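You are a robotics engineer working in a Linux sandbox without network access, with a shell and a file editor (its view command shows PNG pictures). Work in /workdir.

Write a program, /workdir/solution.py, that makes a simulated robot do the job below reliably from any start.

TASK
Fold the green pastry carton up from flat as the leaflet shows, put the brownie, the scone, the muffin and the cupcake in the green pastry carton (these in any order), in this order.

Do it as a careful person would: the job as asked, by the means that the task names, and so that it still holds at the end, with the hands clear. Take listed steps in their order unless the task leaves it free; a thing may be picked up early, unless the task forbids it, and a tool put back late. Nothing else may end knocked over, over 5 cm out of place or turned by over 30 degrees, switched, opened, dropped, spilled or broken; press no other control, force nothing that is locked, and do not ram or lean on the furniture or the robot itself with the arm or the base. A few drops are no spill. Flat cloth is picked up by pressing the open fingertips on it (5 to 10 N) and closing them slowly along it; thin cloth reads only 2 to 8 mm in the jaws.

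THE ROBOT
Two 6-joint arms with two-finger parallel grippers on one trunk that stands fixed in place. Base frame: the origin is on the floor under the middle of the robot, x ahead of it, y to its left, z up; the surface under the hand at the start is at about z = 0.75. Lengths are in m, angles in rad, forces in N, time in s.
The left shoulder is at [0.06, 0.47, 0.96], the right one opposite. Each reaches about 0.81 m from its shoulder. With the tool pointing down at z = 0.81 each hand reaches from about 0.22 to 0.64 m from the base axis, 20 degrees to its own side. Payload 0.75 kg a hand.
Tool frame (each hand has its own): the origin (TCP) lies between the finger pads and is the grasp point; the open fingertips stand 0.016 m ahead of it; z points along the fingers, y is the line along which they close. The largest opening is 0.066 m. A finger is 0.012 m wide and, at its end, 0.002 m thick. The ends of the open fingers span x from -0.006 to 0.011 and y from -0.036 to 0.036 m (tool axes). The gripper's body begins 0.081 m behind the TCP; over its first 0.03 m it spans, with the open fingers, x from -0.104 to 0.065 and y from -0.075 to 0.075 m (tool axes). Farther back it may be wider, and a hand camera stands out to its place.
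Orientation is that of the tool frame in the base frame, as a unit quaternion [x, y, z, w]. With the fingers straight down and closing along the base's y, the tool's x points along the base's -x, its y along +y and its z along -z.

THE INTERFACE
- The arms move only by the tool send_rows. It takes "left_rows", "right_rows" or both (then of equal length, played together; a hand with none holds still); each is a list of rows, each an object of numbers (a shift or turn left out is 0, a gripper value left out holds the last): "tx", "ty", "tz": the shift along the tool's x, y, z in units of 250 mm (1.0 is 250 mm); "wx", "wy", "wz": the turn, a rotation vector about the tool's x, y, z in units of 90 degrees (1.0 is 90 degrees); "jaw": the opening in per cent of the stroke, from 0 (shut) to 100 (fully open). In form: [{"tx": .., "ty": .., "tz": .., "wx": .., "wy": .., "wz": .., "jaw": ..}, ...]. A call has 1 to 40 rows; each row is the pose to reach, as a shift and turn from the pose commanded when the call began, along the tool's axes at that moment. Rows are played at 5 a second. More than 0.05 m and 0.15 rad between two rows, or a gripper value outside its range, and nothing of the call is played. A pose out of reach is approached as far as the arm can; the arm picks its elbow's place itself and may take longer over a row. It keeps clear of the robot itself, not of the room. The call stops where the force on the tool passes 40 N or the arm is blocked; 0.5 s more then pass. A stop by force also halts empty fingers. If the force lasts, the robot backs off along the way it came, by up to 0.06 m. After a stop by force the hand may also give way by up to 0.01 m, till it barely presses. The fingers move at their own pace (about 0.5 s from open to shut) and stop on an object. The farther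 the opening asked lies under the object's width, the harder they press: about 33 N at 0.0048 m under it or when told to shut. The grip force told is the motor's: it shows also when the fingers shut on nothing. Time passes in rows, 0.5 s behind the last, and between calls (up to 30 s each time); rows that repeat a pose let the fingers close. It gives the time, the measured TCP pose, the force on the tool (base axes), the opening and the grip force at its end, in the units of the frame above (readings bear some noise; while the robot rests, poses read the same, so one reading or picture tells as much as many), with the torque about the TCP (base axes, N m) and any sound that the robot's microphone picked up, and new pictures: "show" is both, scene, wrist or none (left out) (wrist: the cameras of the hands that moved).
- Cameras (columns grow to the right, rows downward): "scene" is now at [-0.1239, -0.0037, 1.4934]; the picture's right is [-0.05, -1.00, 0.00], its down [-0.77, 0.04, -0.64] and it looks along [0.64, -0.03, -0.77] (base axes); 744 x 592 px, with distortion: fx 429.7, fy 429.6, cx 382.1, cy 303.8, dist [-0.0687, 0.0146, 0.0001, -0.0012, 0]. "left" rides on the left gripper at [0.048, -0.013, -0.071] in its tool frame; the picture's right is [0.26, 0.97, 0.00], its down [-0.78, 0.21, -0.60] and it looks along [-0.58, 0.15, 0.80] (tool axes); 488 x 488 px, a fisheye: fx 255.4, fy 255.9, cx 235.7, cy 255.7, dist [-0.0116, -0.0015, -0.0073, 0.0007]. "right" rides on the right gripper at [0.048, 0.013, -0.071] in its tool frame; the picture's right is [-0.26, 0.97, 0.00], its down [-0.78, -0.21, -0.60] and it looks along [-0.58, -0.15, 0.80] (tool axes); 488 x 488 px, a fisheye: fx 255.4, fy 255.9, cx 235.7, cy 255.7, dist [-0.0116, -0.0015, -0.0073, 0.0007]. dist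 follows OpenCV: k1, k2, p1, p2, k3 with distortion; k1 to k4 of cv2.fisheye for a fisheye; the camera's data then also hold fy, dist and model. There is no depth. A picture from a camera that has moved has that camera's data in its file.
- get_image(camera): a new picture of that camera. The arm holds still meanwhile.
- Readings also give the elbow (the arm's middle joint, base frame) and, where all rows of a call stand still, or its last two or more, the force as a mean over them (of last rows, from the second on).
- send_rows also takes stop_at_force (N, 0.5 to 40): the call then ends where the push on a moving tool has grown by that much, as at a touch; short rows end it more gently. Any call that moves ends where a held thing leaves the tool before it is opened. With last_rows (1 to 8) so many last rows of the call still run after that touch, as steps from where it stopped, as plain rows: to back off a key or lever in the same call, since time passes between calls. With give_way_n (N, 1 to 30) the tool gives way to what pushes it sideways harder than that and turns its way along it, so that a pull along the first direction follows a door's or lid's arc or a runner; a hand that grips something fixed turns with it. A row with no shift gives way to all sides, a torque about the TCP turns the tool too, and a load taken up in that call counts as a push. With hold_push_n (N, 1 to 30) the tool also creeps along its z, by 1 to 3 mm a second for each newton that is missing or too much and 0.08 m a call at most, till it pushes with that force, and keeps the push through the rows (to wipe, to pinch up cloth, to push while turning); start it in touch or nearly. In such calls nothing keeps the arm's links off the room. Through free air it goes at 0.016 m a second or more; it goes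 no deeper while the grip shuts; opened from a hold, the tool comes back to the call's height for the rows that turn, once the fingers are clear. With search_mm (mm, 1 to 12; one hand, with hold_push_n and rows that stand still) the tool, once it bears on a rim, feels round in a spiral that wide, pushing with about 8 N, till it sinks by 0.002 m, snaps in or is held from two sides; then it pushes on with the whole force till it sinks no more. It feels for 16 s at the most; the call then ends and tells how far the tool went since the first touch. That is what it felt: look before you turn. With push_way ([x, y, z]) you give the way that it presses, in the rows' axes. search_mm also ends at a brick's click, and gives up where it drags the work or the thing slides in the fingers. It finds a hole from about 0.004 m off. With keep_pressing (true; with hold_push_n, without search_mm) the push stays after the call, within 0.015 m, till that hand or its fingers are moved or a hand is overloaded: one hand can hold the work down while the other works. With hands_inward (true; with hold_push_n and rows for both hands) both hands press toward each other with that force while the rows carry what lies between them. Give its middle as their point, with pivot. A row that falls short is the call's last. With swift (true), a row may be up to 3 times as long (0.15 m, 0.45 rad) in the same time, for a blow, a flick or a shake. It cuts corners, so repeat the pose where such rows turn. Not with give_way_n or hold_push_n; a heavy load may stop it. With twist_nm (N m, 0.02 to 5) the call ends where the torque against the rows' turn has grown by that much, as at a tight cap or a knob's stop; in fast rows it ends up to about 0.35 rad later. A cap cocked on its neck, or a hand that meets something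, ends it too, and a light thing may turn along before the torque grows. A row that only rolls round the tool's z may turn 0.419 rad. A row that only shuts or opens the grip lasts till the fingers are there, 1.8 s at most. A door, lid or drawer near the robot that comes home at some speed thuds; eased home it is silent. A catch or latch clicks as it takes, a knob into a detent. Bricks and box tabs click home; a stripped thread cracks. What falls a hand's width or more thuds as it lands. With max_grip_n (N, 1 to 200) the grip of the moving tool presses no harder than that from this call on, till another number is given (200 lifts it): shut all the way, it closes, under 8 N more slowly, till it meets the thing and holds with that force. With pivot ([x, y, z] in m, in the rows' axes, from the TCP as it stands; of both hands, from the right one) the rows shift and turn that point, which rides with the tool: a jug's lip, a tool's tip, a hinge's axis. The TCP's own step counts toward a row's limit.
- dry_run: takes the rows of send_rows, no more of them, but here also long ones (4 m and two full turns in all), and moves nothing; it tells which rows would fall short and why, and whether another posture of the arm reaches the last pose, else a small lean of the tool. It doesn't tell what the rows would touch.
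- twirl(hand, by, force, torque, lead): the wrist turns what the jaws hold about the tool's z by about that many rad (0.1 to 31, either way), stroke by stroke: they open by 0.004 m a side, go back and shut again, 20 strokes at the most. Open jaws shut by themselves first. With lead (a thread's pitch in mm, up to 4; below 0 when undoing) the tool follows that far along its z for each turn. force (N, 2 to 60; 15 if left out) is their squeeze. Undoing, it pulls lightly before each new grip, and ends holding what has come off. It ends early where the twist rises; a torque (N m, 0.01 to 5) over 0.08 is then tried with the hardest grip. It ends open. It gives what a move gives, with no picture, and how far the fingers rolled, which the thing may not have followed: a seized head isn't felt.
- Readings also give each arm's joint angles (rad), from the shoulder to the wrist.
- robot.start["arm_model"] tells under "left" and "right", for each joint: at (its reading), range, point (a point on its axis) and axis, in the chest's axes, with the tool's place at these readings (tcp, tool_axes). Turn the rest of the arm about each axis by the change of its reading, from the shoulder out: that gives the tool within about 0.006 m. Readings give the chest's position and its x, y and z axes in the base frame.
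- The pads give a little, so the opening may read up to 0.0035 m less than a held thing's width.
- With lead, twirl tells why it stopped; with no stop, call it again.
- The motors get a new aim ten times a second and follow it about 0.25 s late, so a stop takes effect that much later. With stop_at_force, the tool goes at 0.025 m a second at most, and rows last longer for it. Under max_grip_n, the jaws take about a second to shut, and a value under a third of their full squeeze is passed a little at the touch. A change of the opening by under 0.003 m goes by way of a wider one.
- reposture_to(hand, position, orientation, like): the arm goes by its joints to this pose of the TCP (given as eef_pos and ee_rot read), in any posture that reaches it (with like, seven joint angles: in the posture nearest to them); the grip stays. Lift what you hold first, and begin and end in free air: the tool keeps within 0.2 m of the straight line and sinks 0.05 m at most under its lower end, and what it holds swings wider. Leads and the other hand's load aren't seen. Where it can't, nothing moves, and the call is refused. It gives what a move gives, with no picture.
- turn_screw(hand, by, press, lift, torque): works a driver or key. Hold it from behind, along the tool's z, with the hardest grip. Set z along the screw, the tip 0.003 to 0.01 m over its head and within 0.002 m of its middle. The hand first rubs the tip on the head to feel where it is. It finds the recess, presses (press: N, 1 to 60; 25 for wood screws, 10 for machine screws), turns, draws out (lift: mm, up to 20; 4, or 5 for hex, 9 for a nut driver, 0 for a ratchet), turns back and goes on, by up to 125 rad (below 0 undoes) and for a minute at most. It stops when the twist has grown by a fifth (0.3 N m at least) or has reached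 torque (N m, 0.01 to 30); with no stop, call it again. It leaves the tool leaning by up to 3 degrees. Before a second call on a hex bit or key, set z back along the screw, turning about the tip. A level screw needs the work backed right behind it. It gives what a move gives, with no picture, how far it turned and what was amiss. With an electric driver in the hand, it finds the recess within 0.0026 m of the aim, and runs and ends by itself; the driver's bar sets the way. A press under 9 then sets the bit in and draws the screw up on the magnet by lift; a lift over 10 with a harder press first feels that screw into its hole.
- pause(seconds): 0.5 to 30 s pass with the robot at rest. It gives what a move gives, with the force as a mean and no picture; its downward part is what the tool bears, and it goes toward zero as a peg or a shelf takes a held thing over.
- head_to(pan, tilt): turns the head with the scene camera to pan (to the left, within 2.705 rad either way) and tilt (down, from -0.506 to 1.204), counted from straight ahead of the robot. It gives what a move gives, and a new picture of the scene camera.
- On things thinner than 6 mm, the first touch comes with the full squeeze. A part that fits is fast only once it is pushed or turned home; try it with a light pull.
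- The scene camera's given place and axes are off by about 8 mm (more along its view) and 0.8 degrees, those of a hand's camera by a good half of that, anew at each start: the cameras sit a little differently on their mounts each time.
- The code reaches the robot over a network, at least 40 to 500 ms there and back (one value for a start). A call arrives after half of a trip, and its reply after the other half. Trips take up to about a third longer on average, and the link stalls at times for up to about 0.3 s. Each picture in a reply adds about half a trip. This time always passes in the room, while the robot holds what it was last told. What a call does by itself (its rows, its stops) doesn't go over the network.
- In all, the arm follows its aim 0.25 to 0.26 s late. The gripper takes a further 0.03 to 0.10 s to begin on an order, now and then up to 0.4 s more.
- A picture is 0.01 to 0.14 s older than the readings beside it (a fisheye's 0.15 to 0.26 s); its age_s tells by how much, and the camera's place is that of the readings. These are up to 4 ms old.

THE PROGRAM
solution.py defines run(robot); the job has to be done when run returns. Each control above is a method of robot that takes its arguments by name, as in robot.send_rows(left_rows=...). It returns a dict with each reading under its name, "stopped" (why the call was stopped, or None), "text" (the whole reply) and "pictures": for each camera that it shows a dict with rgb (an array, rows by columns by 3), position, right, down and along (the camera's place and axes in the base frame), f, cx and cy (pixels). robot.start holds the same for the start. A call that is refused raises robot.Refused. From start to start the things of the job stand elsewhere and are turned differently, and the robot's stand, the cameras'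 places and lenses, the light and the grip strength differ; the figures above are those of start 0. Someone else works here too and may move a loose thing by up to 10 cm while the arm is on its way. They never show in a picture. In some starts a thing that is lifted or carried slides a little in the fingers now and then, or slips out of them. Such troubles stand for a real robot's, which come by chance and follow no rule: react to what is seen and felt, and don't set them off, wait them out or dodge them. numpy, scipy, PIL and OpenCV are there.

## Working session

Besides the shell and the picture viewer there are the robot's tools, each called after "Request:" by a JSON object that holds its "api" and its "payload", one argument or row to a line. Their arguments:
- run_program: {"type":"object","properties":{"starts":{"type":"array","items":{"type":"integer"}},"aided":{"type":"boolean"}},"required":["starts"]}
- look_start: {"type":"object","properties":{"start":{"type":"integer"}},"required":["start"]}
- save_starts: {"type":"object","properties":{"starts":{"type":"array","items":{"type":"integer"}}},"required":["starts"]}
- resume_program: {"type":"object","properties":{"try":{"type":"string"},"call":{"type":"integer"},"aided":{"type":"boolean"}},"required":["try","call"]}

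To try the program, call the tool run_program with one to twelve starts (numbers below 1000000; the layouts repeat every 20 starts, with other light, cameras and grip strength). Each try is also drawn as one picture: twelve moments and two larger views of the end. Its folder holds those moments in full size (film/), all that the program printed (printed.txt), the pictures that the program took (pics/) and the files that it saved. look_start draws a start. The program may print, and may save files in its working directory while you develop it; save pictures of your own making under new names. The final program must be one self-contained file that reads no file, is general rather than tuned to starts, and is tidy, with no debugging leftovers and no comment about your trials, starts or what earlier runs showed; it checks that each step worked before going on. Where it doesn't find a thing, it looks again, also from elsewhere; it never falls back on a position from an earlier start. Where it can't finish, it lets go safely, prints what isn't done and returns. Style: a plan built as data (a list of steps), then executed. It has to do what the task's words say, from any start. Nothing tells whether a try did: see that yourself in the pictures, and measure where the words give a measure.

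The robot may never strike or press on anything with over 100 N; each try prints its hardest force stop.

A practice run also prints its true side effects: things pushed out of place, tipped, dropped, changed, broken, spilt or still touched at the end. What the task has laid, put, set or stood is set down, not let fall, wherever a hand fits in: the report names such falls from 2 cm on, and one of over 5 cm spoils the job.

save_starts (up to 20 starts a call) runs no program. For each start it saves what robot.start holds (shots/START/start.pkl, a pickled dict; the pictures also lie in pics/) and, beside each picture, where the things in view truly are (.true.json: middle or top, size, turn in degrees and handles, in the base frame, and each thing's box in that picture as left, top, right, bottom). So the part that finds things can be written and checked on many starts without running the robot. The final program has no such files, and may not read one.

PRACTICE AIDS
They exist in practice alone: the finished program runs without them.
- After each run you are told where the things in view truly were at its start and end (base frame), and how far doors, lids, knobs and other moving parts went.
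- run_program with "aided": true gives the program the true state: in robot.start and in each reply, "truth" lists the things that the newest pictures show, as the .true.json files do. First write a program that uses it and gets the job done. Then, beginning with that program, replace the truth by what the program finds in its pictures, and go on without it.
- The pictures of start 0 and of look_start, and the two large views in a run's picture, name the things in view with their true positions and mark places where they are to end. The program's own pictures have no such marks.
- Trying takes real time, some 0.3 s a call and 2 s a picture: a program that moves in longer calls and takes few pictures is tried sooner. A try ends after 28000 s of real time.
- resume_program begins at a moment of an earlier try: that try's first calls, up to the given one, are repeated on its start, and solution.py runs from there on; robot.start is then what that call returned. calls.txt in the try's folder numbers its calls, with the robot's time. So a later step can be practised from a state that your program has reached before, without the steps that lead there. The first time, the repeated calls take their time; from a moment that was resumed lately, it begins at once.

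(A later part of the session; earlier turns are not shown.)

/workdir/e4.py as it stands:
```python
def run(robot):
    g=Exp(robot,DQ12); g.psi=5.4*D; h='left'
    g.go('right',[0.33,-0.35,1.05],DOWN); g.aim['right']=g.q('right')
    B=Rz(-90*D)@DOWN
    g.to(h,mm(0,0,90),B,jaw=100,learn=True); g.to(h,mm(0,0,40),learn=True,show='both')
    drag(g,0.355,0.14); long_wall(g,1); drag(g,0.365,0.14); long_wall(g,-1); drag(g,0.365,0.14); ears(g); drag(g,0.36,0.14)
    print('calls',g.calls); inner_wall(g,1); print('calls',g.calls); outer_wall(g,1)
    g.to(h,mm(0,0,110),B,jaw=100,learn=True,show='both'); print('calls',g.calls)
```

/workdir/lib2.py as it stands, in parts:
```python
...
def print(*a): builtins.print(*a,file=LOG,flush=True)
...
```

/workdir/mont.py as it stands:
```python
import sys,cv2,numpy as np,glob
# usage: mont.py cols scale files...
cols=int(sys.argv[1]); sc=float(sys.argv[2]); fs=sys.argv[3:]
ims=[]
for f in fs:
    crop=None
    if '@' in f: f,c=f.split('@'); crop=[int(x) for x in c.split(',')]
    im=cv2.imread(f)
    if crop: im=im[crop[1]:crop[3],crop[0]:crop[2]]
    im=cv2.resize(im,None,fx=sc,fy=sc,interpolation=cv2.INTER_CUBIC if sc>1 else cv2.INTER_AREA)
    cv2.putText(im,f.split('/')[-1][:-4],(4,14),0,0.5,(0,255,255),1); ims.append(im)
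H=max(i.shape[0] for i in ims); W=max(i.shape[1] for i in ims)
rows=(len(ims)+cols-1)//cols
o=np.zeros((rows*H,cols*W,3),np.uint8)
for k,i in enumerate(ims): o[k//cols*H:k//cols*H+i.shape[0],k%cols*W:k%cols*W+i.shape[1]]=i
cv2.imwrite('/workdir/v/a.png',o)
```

View /workdir/v/a.png

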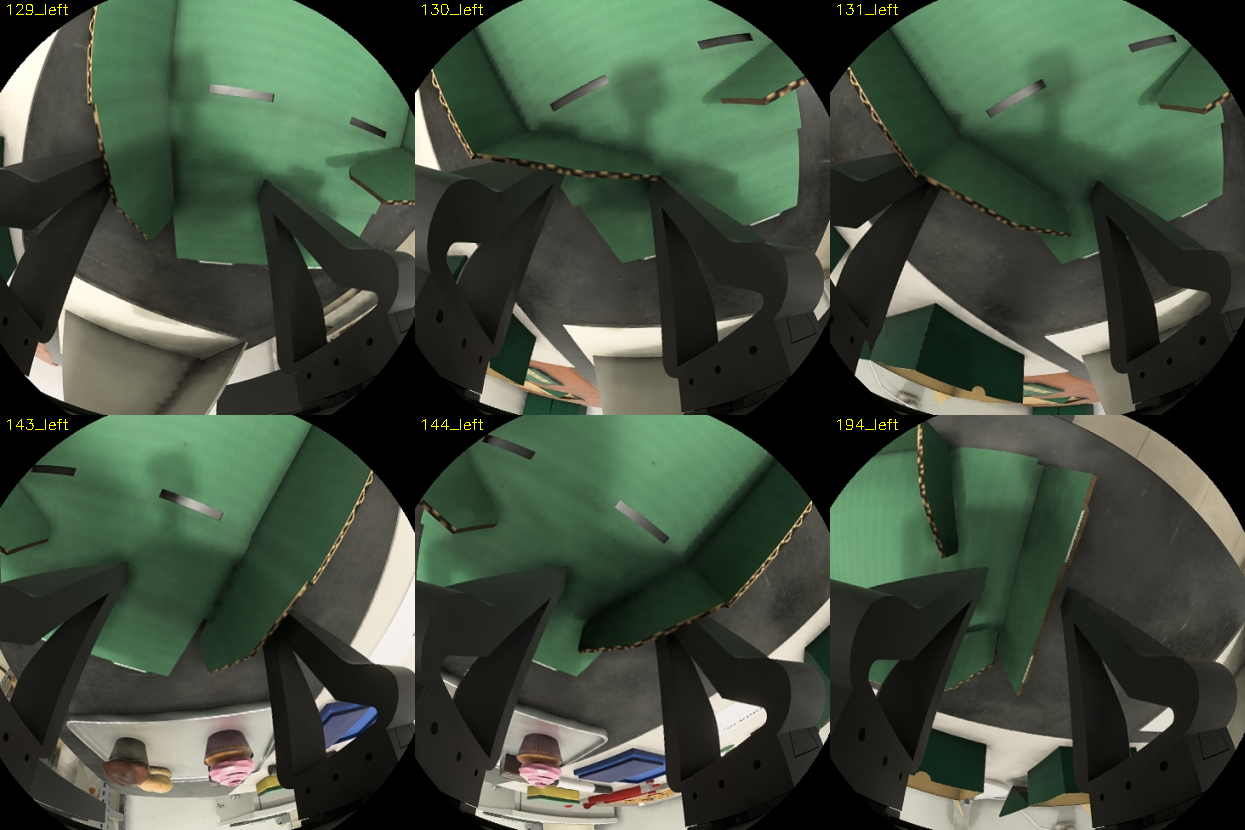

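```bash
cd /workdir; ls; wc -l geo.py kin.py lib1.py lib2.py lib3.py e4.py vis0.py
```

```text
b.sh
e1.py
e2.py
e3.py
e4.py
fit12.pkl
geo.py
kin.py
l.sh
lib0.py
lib1.py
lib2.py
lib3.py
mont.py
p.py
pics
runs
shots
solution.py
start0
t1.py
t10.py
t11.py
t12.py
t13.py
t2.py
t3.py
t4.py
t5.py
t6.py
t7.py
t8.py
t9.py
v
vis0.py
   35 geo.py
   28 kin.py
   58 lib1.py
   84 lib2.py
  145 lib3.py
    8 e4.py
   52 vis0.py
  410 total
```

```bash
cd /workdir; cat geo.py kin.py lib1.py lib2.py
```

```text
import numpy as np, cv2
from scipy.spatial.transform import Rotation as Rot
def cam_R(c): return np.array([c['right'],c['down'],c['along']],float)
def project(c,P):
    P=np.atleast_2d(np.asarray(P,float)); q=(P-np.asarray(c['position']))@cam_R(c).T
    d=np.asarray(c['dist'])
    if c['model']=='fisheye':
        r=np.hypot(q[:,0],q[:,1])+1e-12; th=np.arctan2(r,q[:,2])
        td=th*(1+d[0]*th**2+d[1]*th**4+d[2]*th**6+d[3]*th**8)
        x,y=q[:,0]/r*td,q[:,1]/r*td
    else:
        a,b=q[:,0]/q[:,2],q[:,1]/q[:,2]; r2=a*a+b*b
        k=1+d[0]*r2+d[1]*r2**2+d[4]*r2**3
        x=a*k+2*d[2]*a*b+d[3]*(r2+2*a*a); y=b*k+d[2]*(r2+2*b*b)+2*d[3]*a*b
    return np.stack([c['f']*x+c['cx'],c['fy']*y+c['cy']],1)
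def rays(c,uv):
    uv=np.atleast_2d(np.asarray(uv,float)); x=(uv[:,0]-c['cx'])/c['f']; y=(uv[:,1]-c['cy'])/c['fy']; d=np.asarray(c['dist'])
    if c['model']=='fisheye':
        td=np.hypot(x,y)+1e-12; th=td.copy()
        for _ in range(12): th=td/(1+d[0]*th**2+d[1]*th**4+d[2]*th**6+d[3]*th**8)
        q=np.stack([x/td*np.sin(th),y/td*np.sin(th),np.cos(th)],1)
    else:
        a,b=x.copy(),y.copy()
        for _ in range(12):
            r2=a*a+b*b; k=1+d[0]*r2+d[1]*r2**2+d[4]*r2**3
            a,b=(x-2*d[2]*a*b-d[3]*(r2+2*a*a))/k,(y-d[2]*(r2+2*b*b)-2*d[3]*a*b)/k
        q=np.stack([a,b,np.ones_like(a)],1); q/=np.linalg.norm(q,axis=1)[:,None]
    return q@cam_R(c)
def on_plane(c,uv,z):
    r=rays(c,uv); p=np.asarray(c['position']); return p+r*((z-p[2])/r[:,2])[:,None]
def ortho(c,img,x0,x1,y0,y1,z=0.752,res=0.001):
    xs=np.arange(x1,x0,-res); ys=np.arange(y1,y0,-res)
    X,Y=np.meshgrid(xs,ys,indexing='ij')
    uv=project(c,np.stack([X.ravel(),Y.ravel(),np.full(X.size,z)],1)).astype(np.float32)
    return cv2.remap(img,uv[:,0].reshape(X.shape),uv[:,1].reshape(X.shape),cv2.INTER_CUBIC)
import math
def rotv(v): return Rot.from_rotvec(v).as_matrix()
def Rz(a): c,s=math.cos(a),math.sin(a); return np.array([[c,-s,0],[s,c,0],[0,0,1.]])
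def Ry(a): c,s=math.cos(a),math.sin(a); return np.array([[c,0,s],[0,1.,0],[-s,0,c]])
def Rx(a): c,s=math.cos(a),math.sin(a); return np.array([[1.,0,0],[0,c,-s],[0,s,c]])
D=math.pi/180
DOWN=np.diag([-1.,1.,-1.])
R0=Ry(-math.pi/2)@DOWN
SIDE={'left':1,'right':-1}
UPPER=math.hypot(0.06,0.3); KINK=math.atan2(0.06,0.3); FORE=0.3; HAND=0.2
def shoulder(h): return np.array([0.06,0.47*SIDE[h],0.96])
def joints(h,reading):
    m=-SIDE[h]; q=reading; return np.array([m*q[0],q[1],q[3],m*q[4],q[5],m*q[6]])
def fk(h,q,full=False):
    A=Rz(q[0]); B=A@Ry(q[1]); e=shoulder(h)+B@[0.06,0,0.3]
    C=B@Ry(q[2]-math.pi/2); w=e+C@[FORE,0,0]; E=C@Rx(q[3]); F=E@Ry(q[4]); G=F@Rx(q[5]); p=w+G@[HAND,0,0]
    if full:
        return p,G@R0,[shoulder(h),shoulder(h),e,w,w,w],[np.array([0,0,1.]),A[:,1],A[:,1],C[:,0],E[:,1],F[:,0]]
    return p,G@R0
def ik(h,p,R):
    w=p-HAND*R[:,2]-shoulder(h); r=math.hypot(w[0],w[1]); d=np.linalg.norm(w)
    if d>UPPER+FORE-1e-4: return None
    q1=math.atan2(w[1],w[0])
    q2=math.atan2(r,w[2])-math.acos((UPPER**2+d*d-FORE**2)/(2*UPPER*d))-KINK
    q3=math.pi-math.acos((UPPER**2+FORE**2-d*d)/(2*UPPER*FORE))+KINK
    M=(Rz(q1)@Ry(q2+q3-math.pi/2)).T@R@R0.T
    q5=math.acos(np.clip(M[0,0],-1,1)); q4=math.atan2(M[1,0],-M[2,0]); q6=math.atan2(M[0,1],M[0,2])
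    return np.array([q1,q2,q3,q4,q5,q6])
import json, time, pickle
np.set_printoptions(suppress=True,linewidth=200)
DATA=[]
class Rig:
    def __init__(s,robot):
        s.jaw={'left':100.,'right':100.}; s.robot=robot; s.last=robot.start; s.cmd={}
        for h in ('left','right'): s.cmd[h]=s.pose(h)
    def pose(s,h):
        return np.array(s.last[h+'_eef_pos'],float),Rot.from_quat(s.last[h+'_ee_rot']).as_matrix()
    def q(s,h): return joints(h,s.last[h+'_joint angles'])
    def row(s,h,p,R,jaw=None):
        q=ik(h,p,R)
        assert q is not None and q[2]>0.3 and q[4]<2.18 and q[1]<1.2 and abs(q[5])<3.03 and abs(q[3])<3.03,(h,p,q)
        p0,R0=s.cmd[h]; t=R0.T@(p-p0)/0.25; w=Rot.from_matrix(R0.T@R).as_rotvec()/(math.pi/2)
        r=dict(tx=t[0],ty=t[1],tz=t[2],wx=w[0],wy=w[1],wz=w[2])
        if jaw is not None:
            jaw=0. if jaw<4.9 else jaw
            if abs(jaw-s.jaw[h])>=4.9: s.jaw[h]=jaw
            r['jaw']=s.jaw[h]
        return {k:float(v) for k,v in r.items()}
    def line(s,a,b,step=0.04,turn=0.13,n=None):
        w=Rot.from_matrix(a[1].T@b[1]).as_rotvec()
        n=n or max(1,int(math.ceil(max(np.linalg.norm(b[0]-a[0])/step,np.linalg.norm(w)/turn))))
        return [(a[0]+(b[0]-a[0])*k/n,a[1]@rotv(w*k/n)) for k in range(1,n+1)]
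    def play(s,paths,jaw={},**kw):
        for h in list(paths):
            out=[]; prev=s.cmd[h]
            for w in paths[h]:
                seg=s.line(prev,w[:2],0.045,0.14); out+=[x+tuple(w[2:]) for x in seg]; prev=w[:2]
            paths[h]=out
        n=max(len(p) for p in paths.values())
        paths={h:p+[p[-1]]*(n-len(p)) for h,p in paths.items()}
        for i in range(0,n,40):
            k=dict(kw)
            if i+40<n: k.pop('show',None)
            rows={h+'_rows':[s.row(h,q[0],q[1],q[2] if len(q)>2 else jaw.get(h)) for q in p[i:i+40]] for h,p in paths.items()}
            s.last=s.robot.send_rows(**rows,**k); s.calls+=1
            extra=[l for l in s.last['text'].split('\n') if not (l.startswith(('left_','right_','time_s','chest','head','truth','stop')) or 'joints allow' in l)]
            if extra: print('  TEXT',[e[:300] for e in extra])
            if 'out of reach' in s.last['text'] and not s.last['stopped']: s.last['stopped']='reach'
            if s.last['stopped']:
                print('STOP',s.last['stopped'][:90])
                for h in paths: s.cmd[h]=s.pose(h); s.jaw[h]=-99
                break
            for h,p in paths.items():
                s.cmd[h]=p[i:i+40][-1][:2]
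                DATA.append((h,ik(h,*s.cmd[h]),s.q(h),s.last[h+'_contact_force'],s.last[h+'_moment']))
        return s.last
    def go(s,h,p,R=None,jaw=None,step=0.04,turn=0.13,hold=0,**kw):
        R=s.cmd[h][1] if R is None else R
        path=s.line(s.cmd[h],(np.array(p,float),R),step,turn)
        return s.play({h:path+[path[-1]]*hold},{h:jaw},**kw)
    def say(s,h,tag=''):
        p,R=s.pose(h); pc,Rc=s.cmd[h]
        print(f"{tag} t={s.last['time_s']:.1f} {h} pos {np.round(p,4)} err mm {np.round((p-pc)*1e3,1)} rot deg {np.round(Rot.from_matrix(R@Rc.T).as_rotvec()/D,1)} F {s.last[h+'_contact_force']} w {s.last[h+'_width']} g {s.last[h+'_gripper_force']}")
def things(r):
    t=r.get('truth') or []
    return {x['name'].replace('green pastry ',''):x for x in t}
TIP=np.array([-0.004,0.0,0.016])
KP=np.array([55,240,227,10.4,40,11.])
class Exp(Rig):
    BAND=np.array([5.5,9.5,7.5,2.5,2.,4.])*1e-3
    def __init__(s,robot,dq=None,psi=None):
        Rig.__init__(s,robot); s.calls=0; s.dq=dq or {h:np.zeros(6) for h in SIDE}
        s.bias={h:np.zeros(6) for h in SIDE}; s.aim={h:s.q(h) for h in SIDE}; s.dirs={h:np.zeros(6) for h in SIDE}
        s.frame()
    def frame(s):
        T=things(s.last); s.o=np.array(T['carton']['centre']); s.o[2]=0.75; s.psi=(T['carton']['yaw']+90)*D
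    def world(s,p,R): return s.o+Rz(s.psi)@np.array(p,float),Rz(s.psi)@R
    def toq(s,h,p,R):
        P,Q=s.world(p,R); q=ik(h,P-Q@TIP,Q); assert q is not None,(h,p); return q-s.dq[h]
    def ofq(s,h,q):
        P,Q=fk(h,q+s.dq[h]); return Rz(-s.psi)@(P+Q@TIP-s.o),Rz(-s.psi)@Q
    def tip(s,h): return s.ofq(h,s.q(h))
    def goal(s,h): return s.ofq(h,s.aim[h])
    def rows(s,h,path):
        out=[]; prev=s.aim[h]
        for w in path:
            q=s.toq(h,w[0],w[1]); d=q-prev; prev=q
            s.dirs[h]=np.clip(s.dirs[h]+d/0.002,-1,1)
            ff=np.zeros(6)
            if len(w)>3:
                _,_,o,a=fk(h,q+s.dq[h],True); F=Rz(s.psi)@np.array(w[3],float); x=s.o+Rz(s.psi)@w[4]
                ff=np.array([np.dot(np.cross(a[i],x-o[i]),F) for i in range(6)])/KP
            k=1-0.55*min(1,abs(w[3][2])/12) if len(w)>3 else 1
            out.append(fk(h,q+s.dirs[h]*s.BAND*[1,k,k,1,1,1]-s.bias[h]+ff)+tuple(w[2:3]))
        s.aim[h]=prev; return out
    def follow(s,paths,**kw):
        r=s.play({h:s.rows(h,p) for h,p in paths.items()},**kw)
        if r['stopped']:
            for h in paths: s.aim[h]=s.q(h); s.dirs[h]*=0
            if 'left the tool' not in r['stopped']: raise RuntimeError('stopped')
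        return r
    def to(s,h,p,R=None,jaw=None,step=0.025,turn=0.1,hold=0,learn=False,**kw):
        a=s.goal(h); R=a[1] if R is None else R
        path=s.line(a,(np.array(p,float),R),step,turn)
        r=s.follow({h:path+[path[-1]]*hold},jaw={h:jaw},**kw)
        if learn: s.learn(h)
        return r
    def learn(s,h): s.bias[h]=s.bias[h]+0.6*(s.q(h)-s.aim[h])
    def st(s,h,tag=''):
        p,R=s.tip(h); pg,Rg=s.goal(h); T=things(s.last)
        ang=' '.join(f"{''.join(w[0] for w in n.split()[1:])}={x['now']:.0f}" for n,x in sorted(T.items()) if 'now' in x)
        c=T['carton']; cc=Rz(-s.psi)@(np.array(c['centre'])-s.o)*1e3
        print(f"{tag:8s} {s.last['time_s']:.0f}s {h[0]} tip {np.round(p*1e3,1)} e {np.round((p-pg)*1e3,1)} r {np.round(Rot.from_matrix(R@Rg.T).as_rotvec()/D,1)} F {np.round(s.last[h+'_contact_force']).astype(int)} w {s.last[h+'_width']*1e3:.1f} g {s.last[h+'_gripper_force']:.0f} | c {np.round(cc).astype(int)} {c['yaw']+90-s.psi/D:.0f} t{c['tilt']} {ang}")
DQ12={'left':np.array([0.06,0,0.2,-0.07,-0.07,0.0])*D,'right':np.array([.38,-.74,.78,.66,-2.16,2.0])*D}
def mm(*a): return np.array(a,float)*1e-3
def pct(w): return float(np.clip(w/66*100,0,100))
import builtins
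LOG=open('log.txt','w')
def print(*a): builtins.print(*a,file=LOG,flush=True)
def ang(g,n): 
    x=things(g.last).get('carton '+n); return None if x is None else x['now']
UP=np.array([0,0,1.])
def unit(a): return np.array([math.cos(a*D),math.sin(a*D),0])
def base_for(az,prefer):
    """tool down, closing along azimuth az (deg, carton frame); of the two ways the one nearest to prefer"""
    y=az-90
    while y-prefer>90: y-=180
    while y-prefer<=-90: y+=180
    return Rz(y*D)@DOWN
def apose(A,az,w,roll,jw=None,N=0,share=0,prefer=-60):
    d=unit(az); Q=rotv(np.cross(d,UP)*roll*D)
    return np.array(A,float)*1e-3+Q@d*w/2000,Q@base_for(az,prefer),pct(w if jw is None else jw),[0,0,-N],(np.array(A,float)+Q@d*w*share)*1e-3
def reframe(g):
    T=things(g.last)
    if 'carton' not in T: print('NO CARTON'); return
    g.o=np.array(T['carton']['centre']); g.o[2]=0.75
    a=T['carton front wall']['pivot'] if 'carton front wall' in T else None
    ps=[]
    if 'carton left outer wall' in T and 'carton right outer wall' in T:
        d=np.array(T['carton left outer wall']['pivot'])-np.array(T['carton right outer wall']['pivot']); ps.append(math.atan2(d[1],d[0])-math.pi/2)
    ps.append((T['carton']['yaw']+90)*D); g.psi=np.mean(ps)
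def brief(g,h,names):
    p,R=g.tip(h); T=things(g.last); c=Rz(-g.psi)@(np.array(T['carton']['centre'])-g.o)*1e3
    return f"[{'/'.join('%.0f'%T['carton '+n]['now'] if 'carton '+n in T else '?' for n in names)} w{g.last[h+'_width']*1e3:.1f} g{g.last[h+'_gripper_force']:.0f} F{','.join('%.0f'%x for x in g.last[h+'_contact_force'])} c{c[0]:.0f},{c[1]:.0f}]"

def resumed(robot,psi=None):
    g=Exp(robot,DQ12); p,R=g.pose('left'); p=p+[0,0,0.02]
    g.last=robot.reposture_to(hand='left',position=list(map(float,p)),orientation=list(map(float,Rot.from_matrix(R).as_quat())),like=g.last['left_joint angles'])
    g.cmd['left']=(p,R); g.aim['left']=g.q('left'); g.calls=1; g.last['truth']=robot.start['truth']; reframe(g)
    g.to('left',mm(0,0,100),Rz(-90*D)@DOWN,jaw=100,learn=True); g.to('left',mm(0,0,80),learn=True,show='both'); reframe(g); return g
```

```bash
cd /workdir; cat lib3.py e4.py; cat b.sh l.sh p.py
```

```text
def yawfor(az,prefer=-50):
    y=az-90
    while y-prefer>90: y-=180
    while y-prefer<=-90: y+=180
    return y-az
def jp(A,az,off,w,roll,jw=None,N=0,share=0):
    d=unit(az); Q=rotv(np.cross(d,UP)*roll*D); A=np.array(A,float)
    return A*1e-3+Q@d*w/2000,Q@Rz((az+off)*D)@DOWN,pct(w if jw is None else jw),[0,0,-N],(A+Q@d*w*share)*1e-3
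def sind(a): return math.sin(a*D)
def cosd(a): return math.cos(a*D)
class Sec:
    def __init__(s,g,o,az,names,prefer=-50):
        s.g=g; s.h='left'; s.o=np.array([o[0],o[1],0.]); s.az=az; s.off=yawfor(az,prefer); s.d=unit(az); s.names=names; s.out=[]
    def A(s,a,z,rho,w,jw=None,N=0,share=0): return jp(s.o+s.d*a+UP*z,s.az,s.off,w,rho,jw,N,share)
    def M(s,a,z,rho,w,jw=None,N=0): return s.A(a-w/2*cosd(rho),z-w/2*sind(rho),rho,w,jw,N,0.5)
    def B(s,a,z,rho,w,jw=None,N=0): return s.A(a-w*cosd(rho),z-w*sind(rho),rho,w,jw,N,1)
    def w(s): return s.g.last['left_width']*1e3
    def where(s):
        p,R=s.g.tip(s.h); p=p*1e3-s.o; rho=math.atan2(R[:,2]@s.d,-R[2,2])/D; w=s.w()
        return p@s.d-w/2*cosd(rho),p[2]-w/2*sind(rho),rho,w,p@np.cross(UP,s.d)
    def run(s,rows,tag=None,show='both',**kw):
        r=s.g.follow({s.h:rows},show=show if tag else 'none',**kw)
        if tag: s.note(tag)
        return r
    def note(s,tag):
        g=s.g; T=things(g.last); a,z,rho,w,t=s.where()
        c=Rz(-g.psi)@(np.array(T['carton']['centre'])-g.o)*1e3 if 'carton' in T else [99,99,99]
        ang='/'.join('%.0f'%T['carton '+n]['now'] if 'carton '+n in T else '?' for n in s.names)
        dy=(T['carton']['yaw']+90-g.psi/D) if 'carton' in T else 99
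        print(f"  {tag:6s} #{g.calls} [{ang}] A {a:.0f},{z:.0f} t{t:.0f} r{rho:.0f} w{w:.1f} g{g.last['left_gripper_force']:.0f} F{','.join('%.0f'%x for x in g.last['left_contact_force'])} c{c[0]:.0f},{c[1]:.0f},{c[2]:.0f} y{dy:.0f}")
    def over(s,way,safe):
        g=s.g; p,R=g.goal(s.h); P,Q,j=way[:3]; top=max(safe*1e-3,P[2])
        if p[2]<top-0.002: g.to(s.h,[p[0],p[1],top])
        g.to(s.h,[P[0],P[1],top],Q,jaw=j,step=0.035,turn=0.13,learn=True,max_grip_n=200)
        if top>P[2]+0.001: g.to(s.h,P,Q,jaw=j,step=0.015,learn=True)
    def rise(s,z,tag='left',jaw=None):
        g=s.g; p,R=g.goal(s.h); g.to(s.h,[p[0],p[1],z*1e-3],jaw=jaw,step=0.015,show='both'); s.note(tag); reframe(g)
    def ratchet(s,gap,L,a0,F,N,rho,safe,low,back=12,chunk=9,spare=4.5):
        """A anchored gap behind the hinge, B on the flap's edge (radius L, elevation a0), roll to rho"""
        flat=a0<2; r0=-1.5 if flat else 2; h=0 if flat else L*sind(a0)-(gap+L*cosd(a0))*sind(r0)-0.7
        span=lambda r: gap*cosd(r)+math.sqrt(max(1,L*L-(h+gap*sind(r)+(2 if flat else 0))**2))-0.1*h
        z=lambda r: 0.5+2*sind(max(r,0)); share=0.5 if flat else 0
        w0=min(65.5,span(r0)+spare); s.over(s.A(-gap,low,r0,w0),safe)
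        s.run([s.A(-gap,k,r0,w0) for k in np.linspace(low,1,max(2,int(low/8)+2))[1:]]+[s.A(-gap,0.5,r0,w0,None,N*k,share) for k in (0.3,0.7,1,1)])
        jw=span(r0)-7; w=span(r0)-1.5
        rows=[s.A(-gap,0.5,r0,w+2,jw,N,share)]*4
        if flat: rows+=[s.A(-gap,0.5,r0,w+1,jw,N,k) for k in (0.33,0.17)]+[s.A(-gap,0.5,r0+(7-r0)*(k/3)**1.5,w,jw,N) for k in range(4)]
        s.run(rows,'pinch',max_grip_n=F); r=7 if flat else r0; held=s.w()>jw+2
        while held and r<rho:
            r1=min(rho,r+chunk); w=s.w(); dw=lambda k: w+span(k)-span(r)
            if dw(r1)-5<jw: jw=min(jw-3.5,dw(r1)-6)
            s.run([s.A(-gap,z(k),k,dw(k),jw,N) for k in np.linspace(r,r1,4)[1:]],'roll'); r=r1; held=s.w()>jw+1.5
        w=s.w(); r1=max(r-back,3) if held else max(r,3)
        if held and back:
            dw=lambda k: w+span(k)-span(r)
            s.run([s.A(-gap,z(k),k,dw(k),jw,N*0.7) for k in np.linspace(r,r1,4)[1:]]); w=s.w()
        w1=min(66,max(w+12,gap+L*0.9)); r2=max(3,r1-12)
        s.run([s.A(-gap,z(r1)+1,r1,w,jw,0)]+[s.A(-gap,z(r1)+2+3*k,r1+(r2-r1)*k,w+4+(w1-w-4)*k) for k in (0,0.5,1,1)],max_grip_n=200)
        s.rise(safe); return held
    def clamp(s,L,a0,safe,depth=16,z0=2.5):
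        """fingers either side of a raised flap, close while rising"""
        e=np.array([L*cosd(a0),L*sind(a0)]); z0=max(z0,e[1]-depth); b=e[0]+5; w0=min(66,b+3-0.6*(z0-2.5)/math.tan(a0*D))
        s.over(s.B(b,e[1]+8,0,w0),safe); s.run([s.B(b,k,0,w0) for k in np.linspace(e[1]+4,z0,4)]+[s.B(b,z0,0,w0)],'down')
        d=e[1]-z0; rows=[]; prev=w0
        for th in a0+(84-a0)*np.array([0,0.1,0.22,0.36,0.52,0.72,1]):
            e=np.array([L*cosd(th),L*sind(th)]); w=max(0,d/math.tan(th*D)-0.1*d+1.5/sind(th))
            jw=max(0,min(prev-3.5,w-4)); prev=jw
            rows.append(s.B(e[0]-0.1*d,e[1]-d+(th-a0)/15,0,w,jw))
        z=L-d+4; s.run(rows+[s.M(1,z,0,2,0)]*2,'k',max_grip_n=200)
        while s.w()>2.5 and z<L+2: z+=4; s.run([s.M(1,z,0,2,0)]*3,'k+')
        return L-d+1
    def turn(s,r,rho0,rho1,N0,N1,tag='turn'):
        n=int(abs(rho1-rho0)/6)+2
        s.run([s.M(-r*sind(k-6),r*cosd(k-6)+0.7,k,2,0,N) for k,N in zip(np.linspace(rho0,rho1,n),np.linspace(N0,N1,n))],tag)
    def press(s,r,rho0,theta,N,rest,safe):
        def at(th,rho,w,N,up=0): return s.B((r+up)*cosd(th)+0.75*sind(th),(r+up)*sind(th)+1.5,rho,w,None,N)
        t0=92+rho0; ks=np.linspace(0,1,7)
        way=[(t0+(theta-t0)*k,rho0+(10-rho0)*k,4+21*k,N*(1-0.35*k)) for k in ks]
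        s.run([at(*x) for x in way[:4]],'pd1'); s.run([at(*x) for x in way[4:]+way[-1:]],'pd2')
        s.run([at(theta+(rest-8-theta)*k,10*(1-k),25+10*k,N*0.65*max(0,1-2*k)) for k in ks[1:]],'back')
        s.rise(safe)
def sweep(g,su,sv,names,N=18):
    s=Sec(g,(0,0),90,names); at=lambda n,v: np.array([su*(61-n),sv*(98.5+v)]); a=at(43,47); A=(*a,0.5)
    key=np.array([(-18,36),(-9,35),(0,34),(11,26),(22,18),(26,10),(29,2),(27,-7),(24,-15)],float)
    ds=[at(*k)-a for k in key]; az=np.unwrap([math.atan2(d[1],d[0]) for d in ds])/D; ws=[float(np.hypot(*d)) for d in ds]; off=yawfor(az[4])
    pose=lambda i,z=0.5,n=N: jp((*a,z),az[i],off,ws[i],math.asin(3.5/ws[i])/D,None,n)
    s.over(pose(0,52,0),60); s.run([pose(0,z,0) for z in (40,28,16,6,1)]+[pose(0,0.5,N*k) for k in (0.5,1,1)],'land')
    def path(idx):
        rows=[]
        for i,j in zip(idx[:-1],idx[1:]):
            n=int(abs(az[j]-az[i])/5)+1
            for k in np.arange(1,n+1)/n:
                w=ws[i]+(ws[j]-ws[i])*k; rows.append(jp(A,az[i]+(az[j]-az[i])*k,off,w,math.asin(3.5/w)/D,None,N))
        return rows
    s.run(path([0,1,2,3,4]),'e1'); s.run(path([4,5,6,7,8]),'e2'); s.run(path([8,7,6,5,4,3])+[pose(3,3,0)]); s.rise(62)
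def fold_by_clamp(s,L,a0,theta,safe,N=14):
    r=s.clamp(L,a0,safe)
    if s.w()<4: s.turn(r,0,18,0,3,None); s.turn(r,24,43,5,N); s.press(r,43,theta,N,0.6*(theta-12),safe)
    else: s.run([s.M(5,L,0,36)]*3); s.rise(safe)
def drag(g,x,y,psi=0,N=12,tol=0.008):
    for k in range(4):
        dp=Rz(-g.psi)@(np.array([x,y,0.75])-g.o)*1e3; da=psi-g.psi/D
        if np.linalg.norm(dp)<tol*1e3 and abs(da)<3: return
        s=Sec(g,(0,0),90,[]); off=yawfor(90)
        def at(p,a,z,N): return jp(p-unit(90+a)*30+UP*z,90+a,off,60,0,None,N,0.5)
        need=abs(da)/0.3; pts=[np.zeros(3),dp]
        if np.linalg.norm(dp)<need:
            e=unit(90)*min(15,need/4); pts=[np.zeros(3)]+[e,-e]*int(math.ceil(need/60))+[dp]
        L=np.cumsum([0]+[np.linalg.norm(b-a) for a,b in zip(pts[:-1],pts[1:])]); rows=[]
        for t in np.linspace(0,L[-1],int(L[-1]/5)+2)[1:]:
            p=np.array([np.interp(t,L,[q[i] for q in pts]) for i in range(3)]); rows.append(at(p,da*t/L[-1],1,N))
        s.over(at(pts[0],0,8,0),60); s.run([at(pts[0],0,4,0),at(pts[0],0,1,N/2),at(pts[0],0,1,N)]+rows+[rows[-1]]*2+[at(dp,da,1,N/2),at(dp,da,3,0)]); print('drag',dp.round(),round(da)); s.rise(70)
def long_wall(g,su):
    nm='back' if su>0 else 'front'; az=0 if su>0 else 180; names=[nm+' wall',f'left {nm} ear']
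    for k in range(3):
        print('ear',nm); s=Sec(g,(su*77,98.5),90,names)
        if s.ratchet(5,57,0,5,16,42,60,7,chunk=18): break
    for k in range(3):
        e=ang(g,names[1]); hh=28*sind(e); print('ear edge',nm); s=Sec(g,(su*61,98.5+28*cosd(e)),az,names)
        s.ratchet(21,math.hypot(38.5,hh),math.atan2(hh,38.5)/D+ang(g,names[0]),6,20,42,60,25,chunk=20)
        if ang(g,names[0])>17: break
    for k in range(3):
        print('clamp',nm); fold_by_clamp(Sec(g,(su*61,0),az,names),42.2,ang(g,names[0]),150,60)
        if ang(g,names[0])>74: break
def inner_wall(g,sv):
    n=endnames(sv); az=90*sv
    for k in range(3):
        print('inner'); s=Sec(g,(0,sv*147.6),az,n)
        if s.ratchet(20,40.7,0,5,18,38,60,7,chunk=16): break
    for k in range(2):
        print('inner clamp'); fold_by_clamp(Sec(g,(0,sv*146.5),az,n),42,ang(g,n[1])+ang(g,n[2]),172,62,N=10)
        if ang(g,n[1])+ang(g,n[2])>82: break
def outer_wall(g,sv):
    n=endnames(sv); az=90*sv
    for k in range(3):
        a=ang(g,n[0]); print('outer'); s=Sec(g,(0,sv*100.8),az,n)
        s.ratchet(12 if a<10 else 19,46.5,a+4.5,7,18,42,68,60,chunk=14,spare=8)
        if ang(g,n[0])>42: break
def ears(g):
    for su,sv in ((-1,1),(1,1),(-1,-1),(1,-1)):
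        nm='back' if su>0 else 'front'; print('sweep',su,sv)
        sweep(g,su,sv,[f"{'left' if sv>0 else 'right'} {nm} ear",nm+' wall'])
def endnames(sv):
    e='left' if sv>0 else 'right'
    return [e+' outer wall',e+' wall top',e+' inner wall',e+' front ear',e+' back ear','front wall','back wall']
def run(robot):
    g=Exp(robot,DQ12); g.psi=5.4*D; h='left'
    g.go('right',[0.33,-0.35,1.05],DOWN); g.aim['right']=g.q('right')
    B=Rz(-90*D)@DOWN
    g.to(h,mm(0,0,90),B,jaw=100,learn=True); g.to(h,mm(0,0,40),learn=True,show='both')
    drag(g,0.355,0.14); long_wall(g,1); drag(g,0.365,0.14); long_wall(g,-1); drag(g,0.365,0.14); ears(g); drag(g,0.36,0.14)
    print('calls',g.calls); inner_wall(g,1); print('calls',g.calls); outer_wall(g,1)
    g.to(h,mm(0,0,110),B,jaw=100,learn=True,show='both'); print('calls',g.calls)
cd /workdir && cat geo.py kin.py lib1.py lib2.py lib3.py $1 > solution.py && python3 -c "import ast;ast.parse(open('solution.py').read())"
d=$(ls -d /workdir/runs/* | tail -1); echo $d; cat $d/log.txt; tail -5 $d/printed.txt | cut -c1-300
import sys,glob,re,subprocess
# p.py cols scale cam tags... : pictures of log lines with the given call numbers
d=sorted(glob.glob('/workdir/runs/*'))[-1]
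calls=[int(x) for x in re.findall(r'#(\d+)',open(d+'/log.txt').read())]
out=[]
for cam in sys.argv[3].split(','):
    fs=sorted(glob.glob(d+f'/pics/*_{cam.split("@")[0]}.png')); fs=[f for f in fs if not f.split('/')[-1].startswith('000')]
    import os
    off=int(os.environ.get('OFF',1))
    for c in sys.argv[4:]: out.append(fs[calls.index(int(c))+off]+('@'+cam.split('@')[1].replace(':',',') if '@' in cam else ''))
subprocess.run(['python3','/workdir/mont.py',sys.argv[1],sys.argv[2]]+out)
```

View /workdir/start0/pics/000_scene.png

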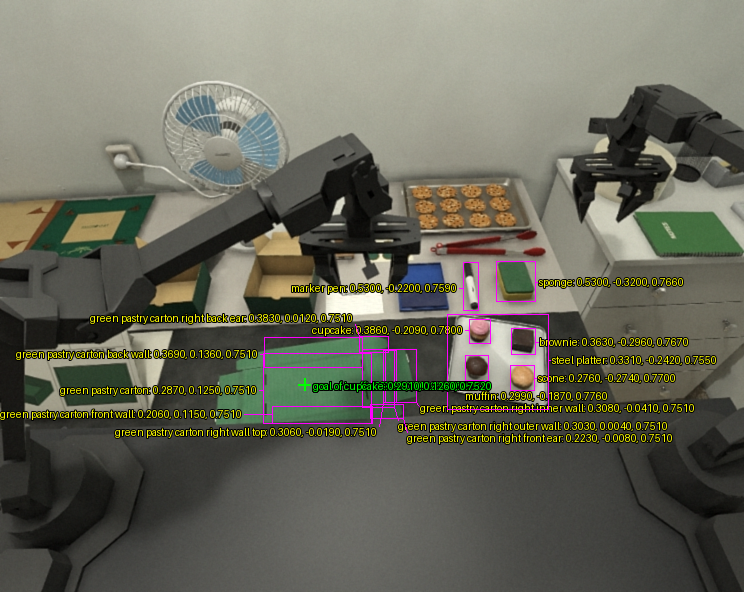

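```bash
cd /workdir; ls v pics runs; ls shots/12 shots/12/pics; python3 -c "
import json
d=json.load(open('shots/12/pics/000_scene.true.json')) if False else None
import glob
f=glob.glob('shots/12/**/*scene*.true.json',recursive=True)[0]
d=json.load(open(f))
for x in (d if isinstance(d,list) else d.get('things',d)): print(x)
"; nproc; free -g; python3 -c "import mujoco" 
```

```text
pics:

runs:
002_start19
003_start8
004_start12
005_start12
006_start12
007_start12
008_start12
009_start12
010_start12
011_start12
012_start12
013_start12
014_start12
015_start12
016_start12
017_start12
018_start12
019_start12
020_start12
021_start12
022_start12
023_start12
024_start12
025_start12

v:
a.png
b.png
m0.png
m1.png
shots/12:
pics
start.pkl

shots/12/pics:
000_left.json
000_left.png
000_left.true.json
000_right.json
000_right.png
000_right.true.json
000_scene.json
000_scene.png
000_scene.true.json
{'name': 'green pastry carton', 'centre': [0.384, 0.145, 0.751], 'size': [0.201, 0.122, 0.002], 'yaw': -85.0, 'tilt': 0, 'foot_top_z': [0.75, 0.752], 'box': [278, 279, 365, 326]}
{'name': 'brownie', 'centre': [0.436, -0.225, 0.767], 'size': [0.044, 0.044, 0.026], 'yaw': -79.0, 'tilt': 0, 'foot_top_z': [0.754, 0.78], 'box': [462, 272, 485, 294]}
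{'name': 'green pastry carton inside', 'top': [0.388, 0.146, 0.752], 'size': [0.162, 0.096], 'yaw': -85.0}
{'name': 'scone', 'centre': [0.347, -0.241, 0.77], 'size': [0.045, 0.045, 0.032], 'yaw': -69.0, 'tilt': 0, 'foot_top_z': [0.754, 0.786], 'box': [475, 303, 495, 323]}
{'name': 'muffin', 'centre': [0.331, -0.153, 0.776], 'size': [0.045, 0.045, 0.045], 'yaw': -64.0, 'tilt': 0, 'foot_top_z': [0.754, 0.799], 'box': [440, 306, 460, 326]}
{'name': 'cupcake', 'centre': [0.419, -0.136, 0.78], 'size': [0.043, 0.042, 0.051], 'yaw': -74.0, 'tilt': 0, 'foot_top_z': [0.754, 0.805], 'box': [430, 276, 448, 296]}
{'name': 'green pastry carton front wall', 'centre': [0.303, 0.138, 0.751], 'moves': 'turns', 'axis': [-0.09, 1.0, 0.0], 'pivot': [0.324, 0.14, 0.751], 'now': 0.0, 'shut_open': [90.0, 0.0], 'box': [278, 320, 365, 343]}
{'name': 'steel platter', 'centre': [0.383, -0.189, 0.755], 'size': [0.19, 0.19, 0.01], 'yaw': -79.0, 'tilt': 0, 'foot_top_z': [0.75, 0.76], 'box': [415, 268, 510, 343]}
{'name': 'green pastry carton right front ear', 'centre': [0.316, 0.014, 0.751], 'handles': [[0.322, -0.008, 0.751]], 'moves': 'turns', 'axis': [-1.0, -0.09, 0.0], 'pivot': [0.311, 0.04, 0.751], 'now': 0.0, 'shut_open': [90.0, 0.0], 'box': [364, 319, 389, 335]}
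{'name': 'green pastry carton right outer wall', 'centre': [0.396, 0.024, 0.751], 'moves': 'turns', 'axis': [-1.0, -0.09, 0.0], 'pivot': [0.394, 0.045, 0.751], 'now': 0.0, 'shut_open': [90.0, 0.0], 'box': [362, 278, 383, 321]}
{'name': 'green pastry carton right wall top', 'centre': [0.398, 0.001, 0.751], 'moves': 'turns', 'axis': [-1.0, -0.09, 0.0], 'pivot': [0.398, 0.003, 0.751], 'now': 0.0, 'shut_open': [90.0, 0.0], 'box': [378, 279, 385, 318]}
{'name': 'green pastry carton back wall', 'centre': [0.466, 0.153, 0.751], 'moves': 'turns', 'axis': [0.09, -1.0, 0.0], 'pivot': [0.445, 0.151, 0.751], 'now': -0.0, 'shut_open': [90.0, 0.0], 'box': [282, 267, 361, 285]}
{'name': 'green pastry carton right inner wall', 'centre': [0.4, -0.022, 0.751], 'handles': [[0.401, -0.035, 0.751]], 'moves': 'turns', 'axis': [-1.0, -0.09, 0.0], 'pivot': [0.398, -0.001, 0.751], 'now': 0.0, 'shut_open': [90.0, 0.0], 'box': [380, 278, 402, 318]}
{'name': 'green pastry carton right back ear', 'centre': [0.476, 0.029, 0.751], 'handles': [[0.474, 0.006, 0.751]], 'moves': 'turns', 'axis': [-1.0, -0.09, 0.0], 'pivot': [0.476, 0.055, 0.751], 'now': 0.0, 'shut_open': [90.0, 0.0], 'box': [360, 267, 383, 279]}
{'name': 'green pastry carton left front ear', 'centre': [0.292, 0.262, 0.751], 'handles': [[0.294, 0.285, 0.751]], 'moves': 'turns', 'axis': [1.0, 0.09, 0.0], 'pivot': [0.293, 0.236, 0.751], 'now': 0.0, 'shut_open': [90.0, 0.0], 'box': [253, 327, 279, 342]}
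{'name': 'green pastry carton left outer wall', 'centre': [0.373, 0.267, 0.751], 'moves': 'turns', 'axis': [1.0, 0.09, 0.0], 'pivot': [0.375, 0.246, 0.751], 'now': 0.0, 'shut_open': [90.0, 0.0], 'box': [259, 284, 281, 328]}
2
               total        used        free      shared  buff/cache   available
Mem:               3           0           3           0           0           3
Swap:              0           0           0
```

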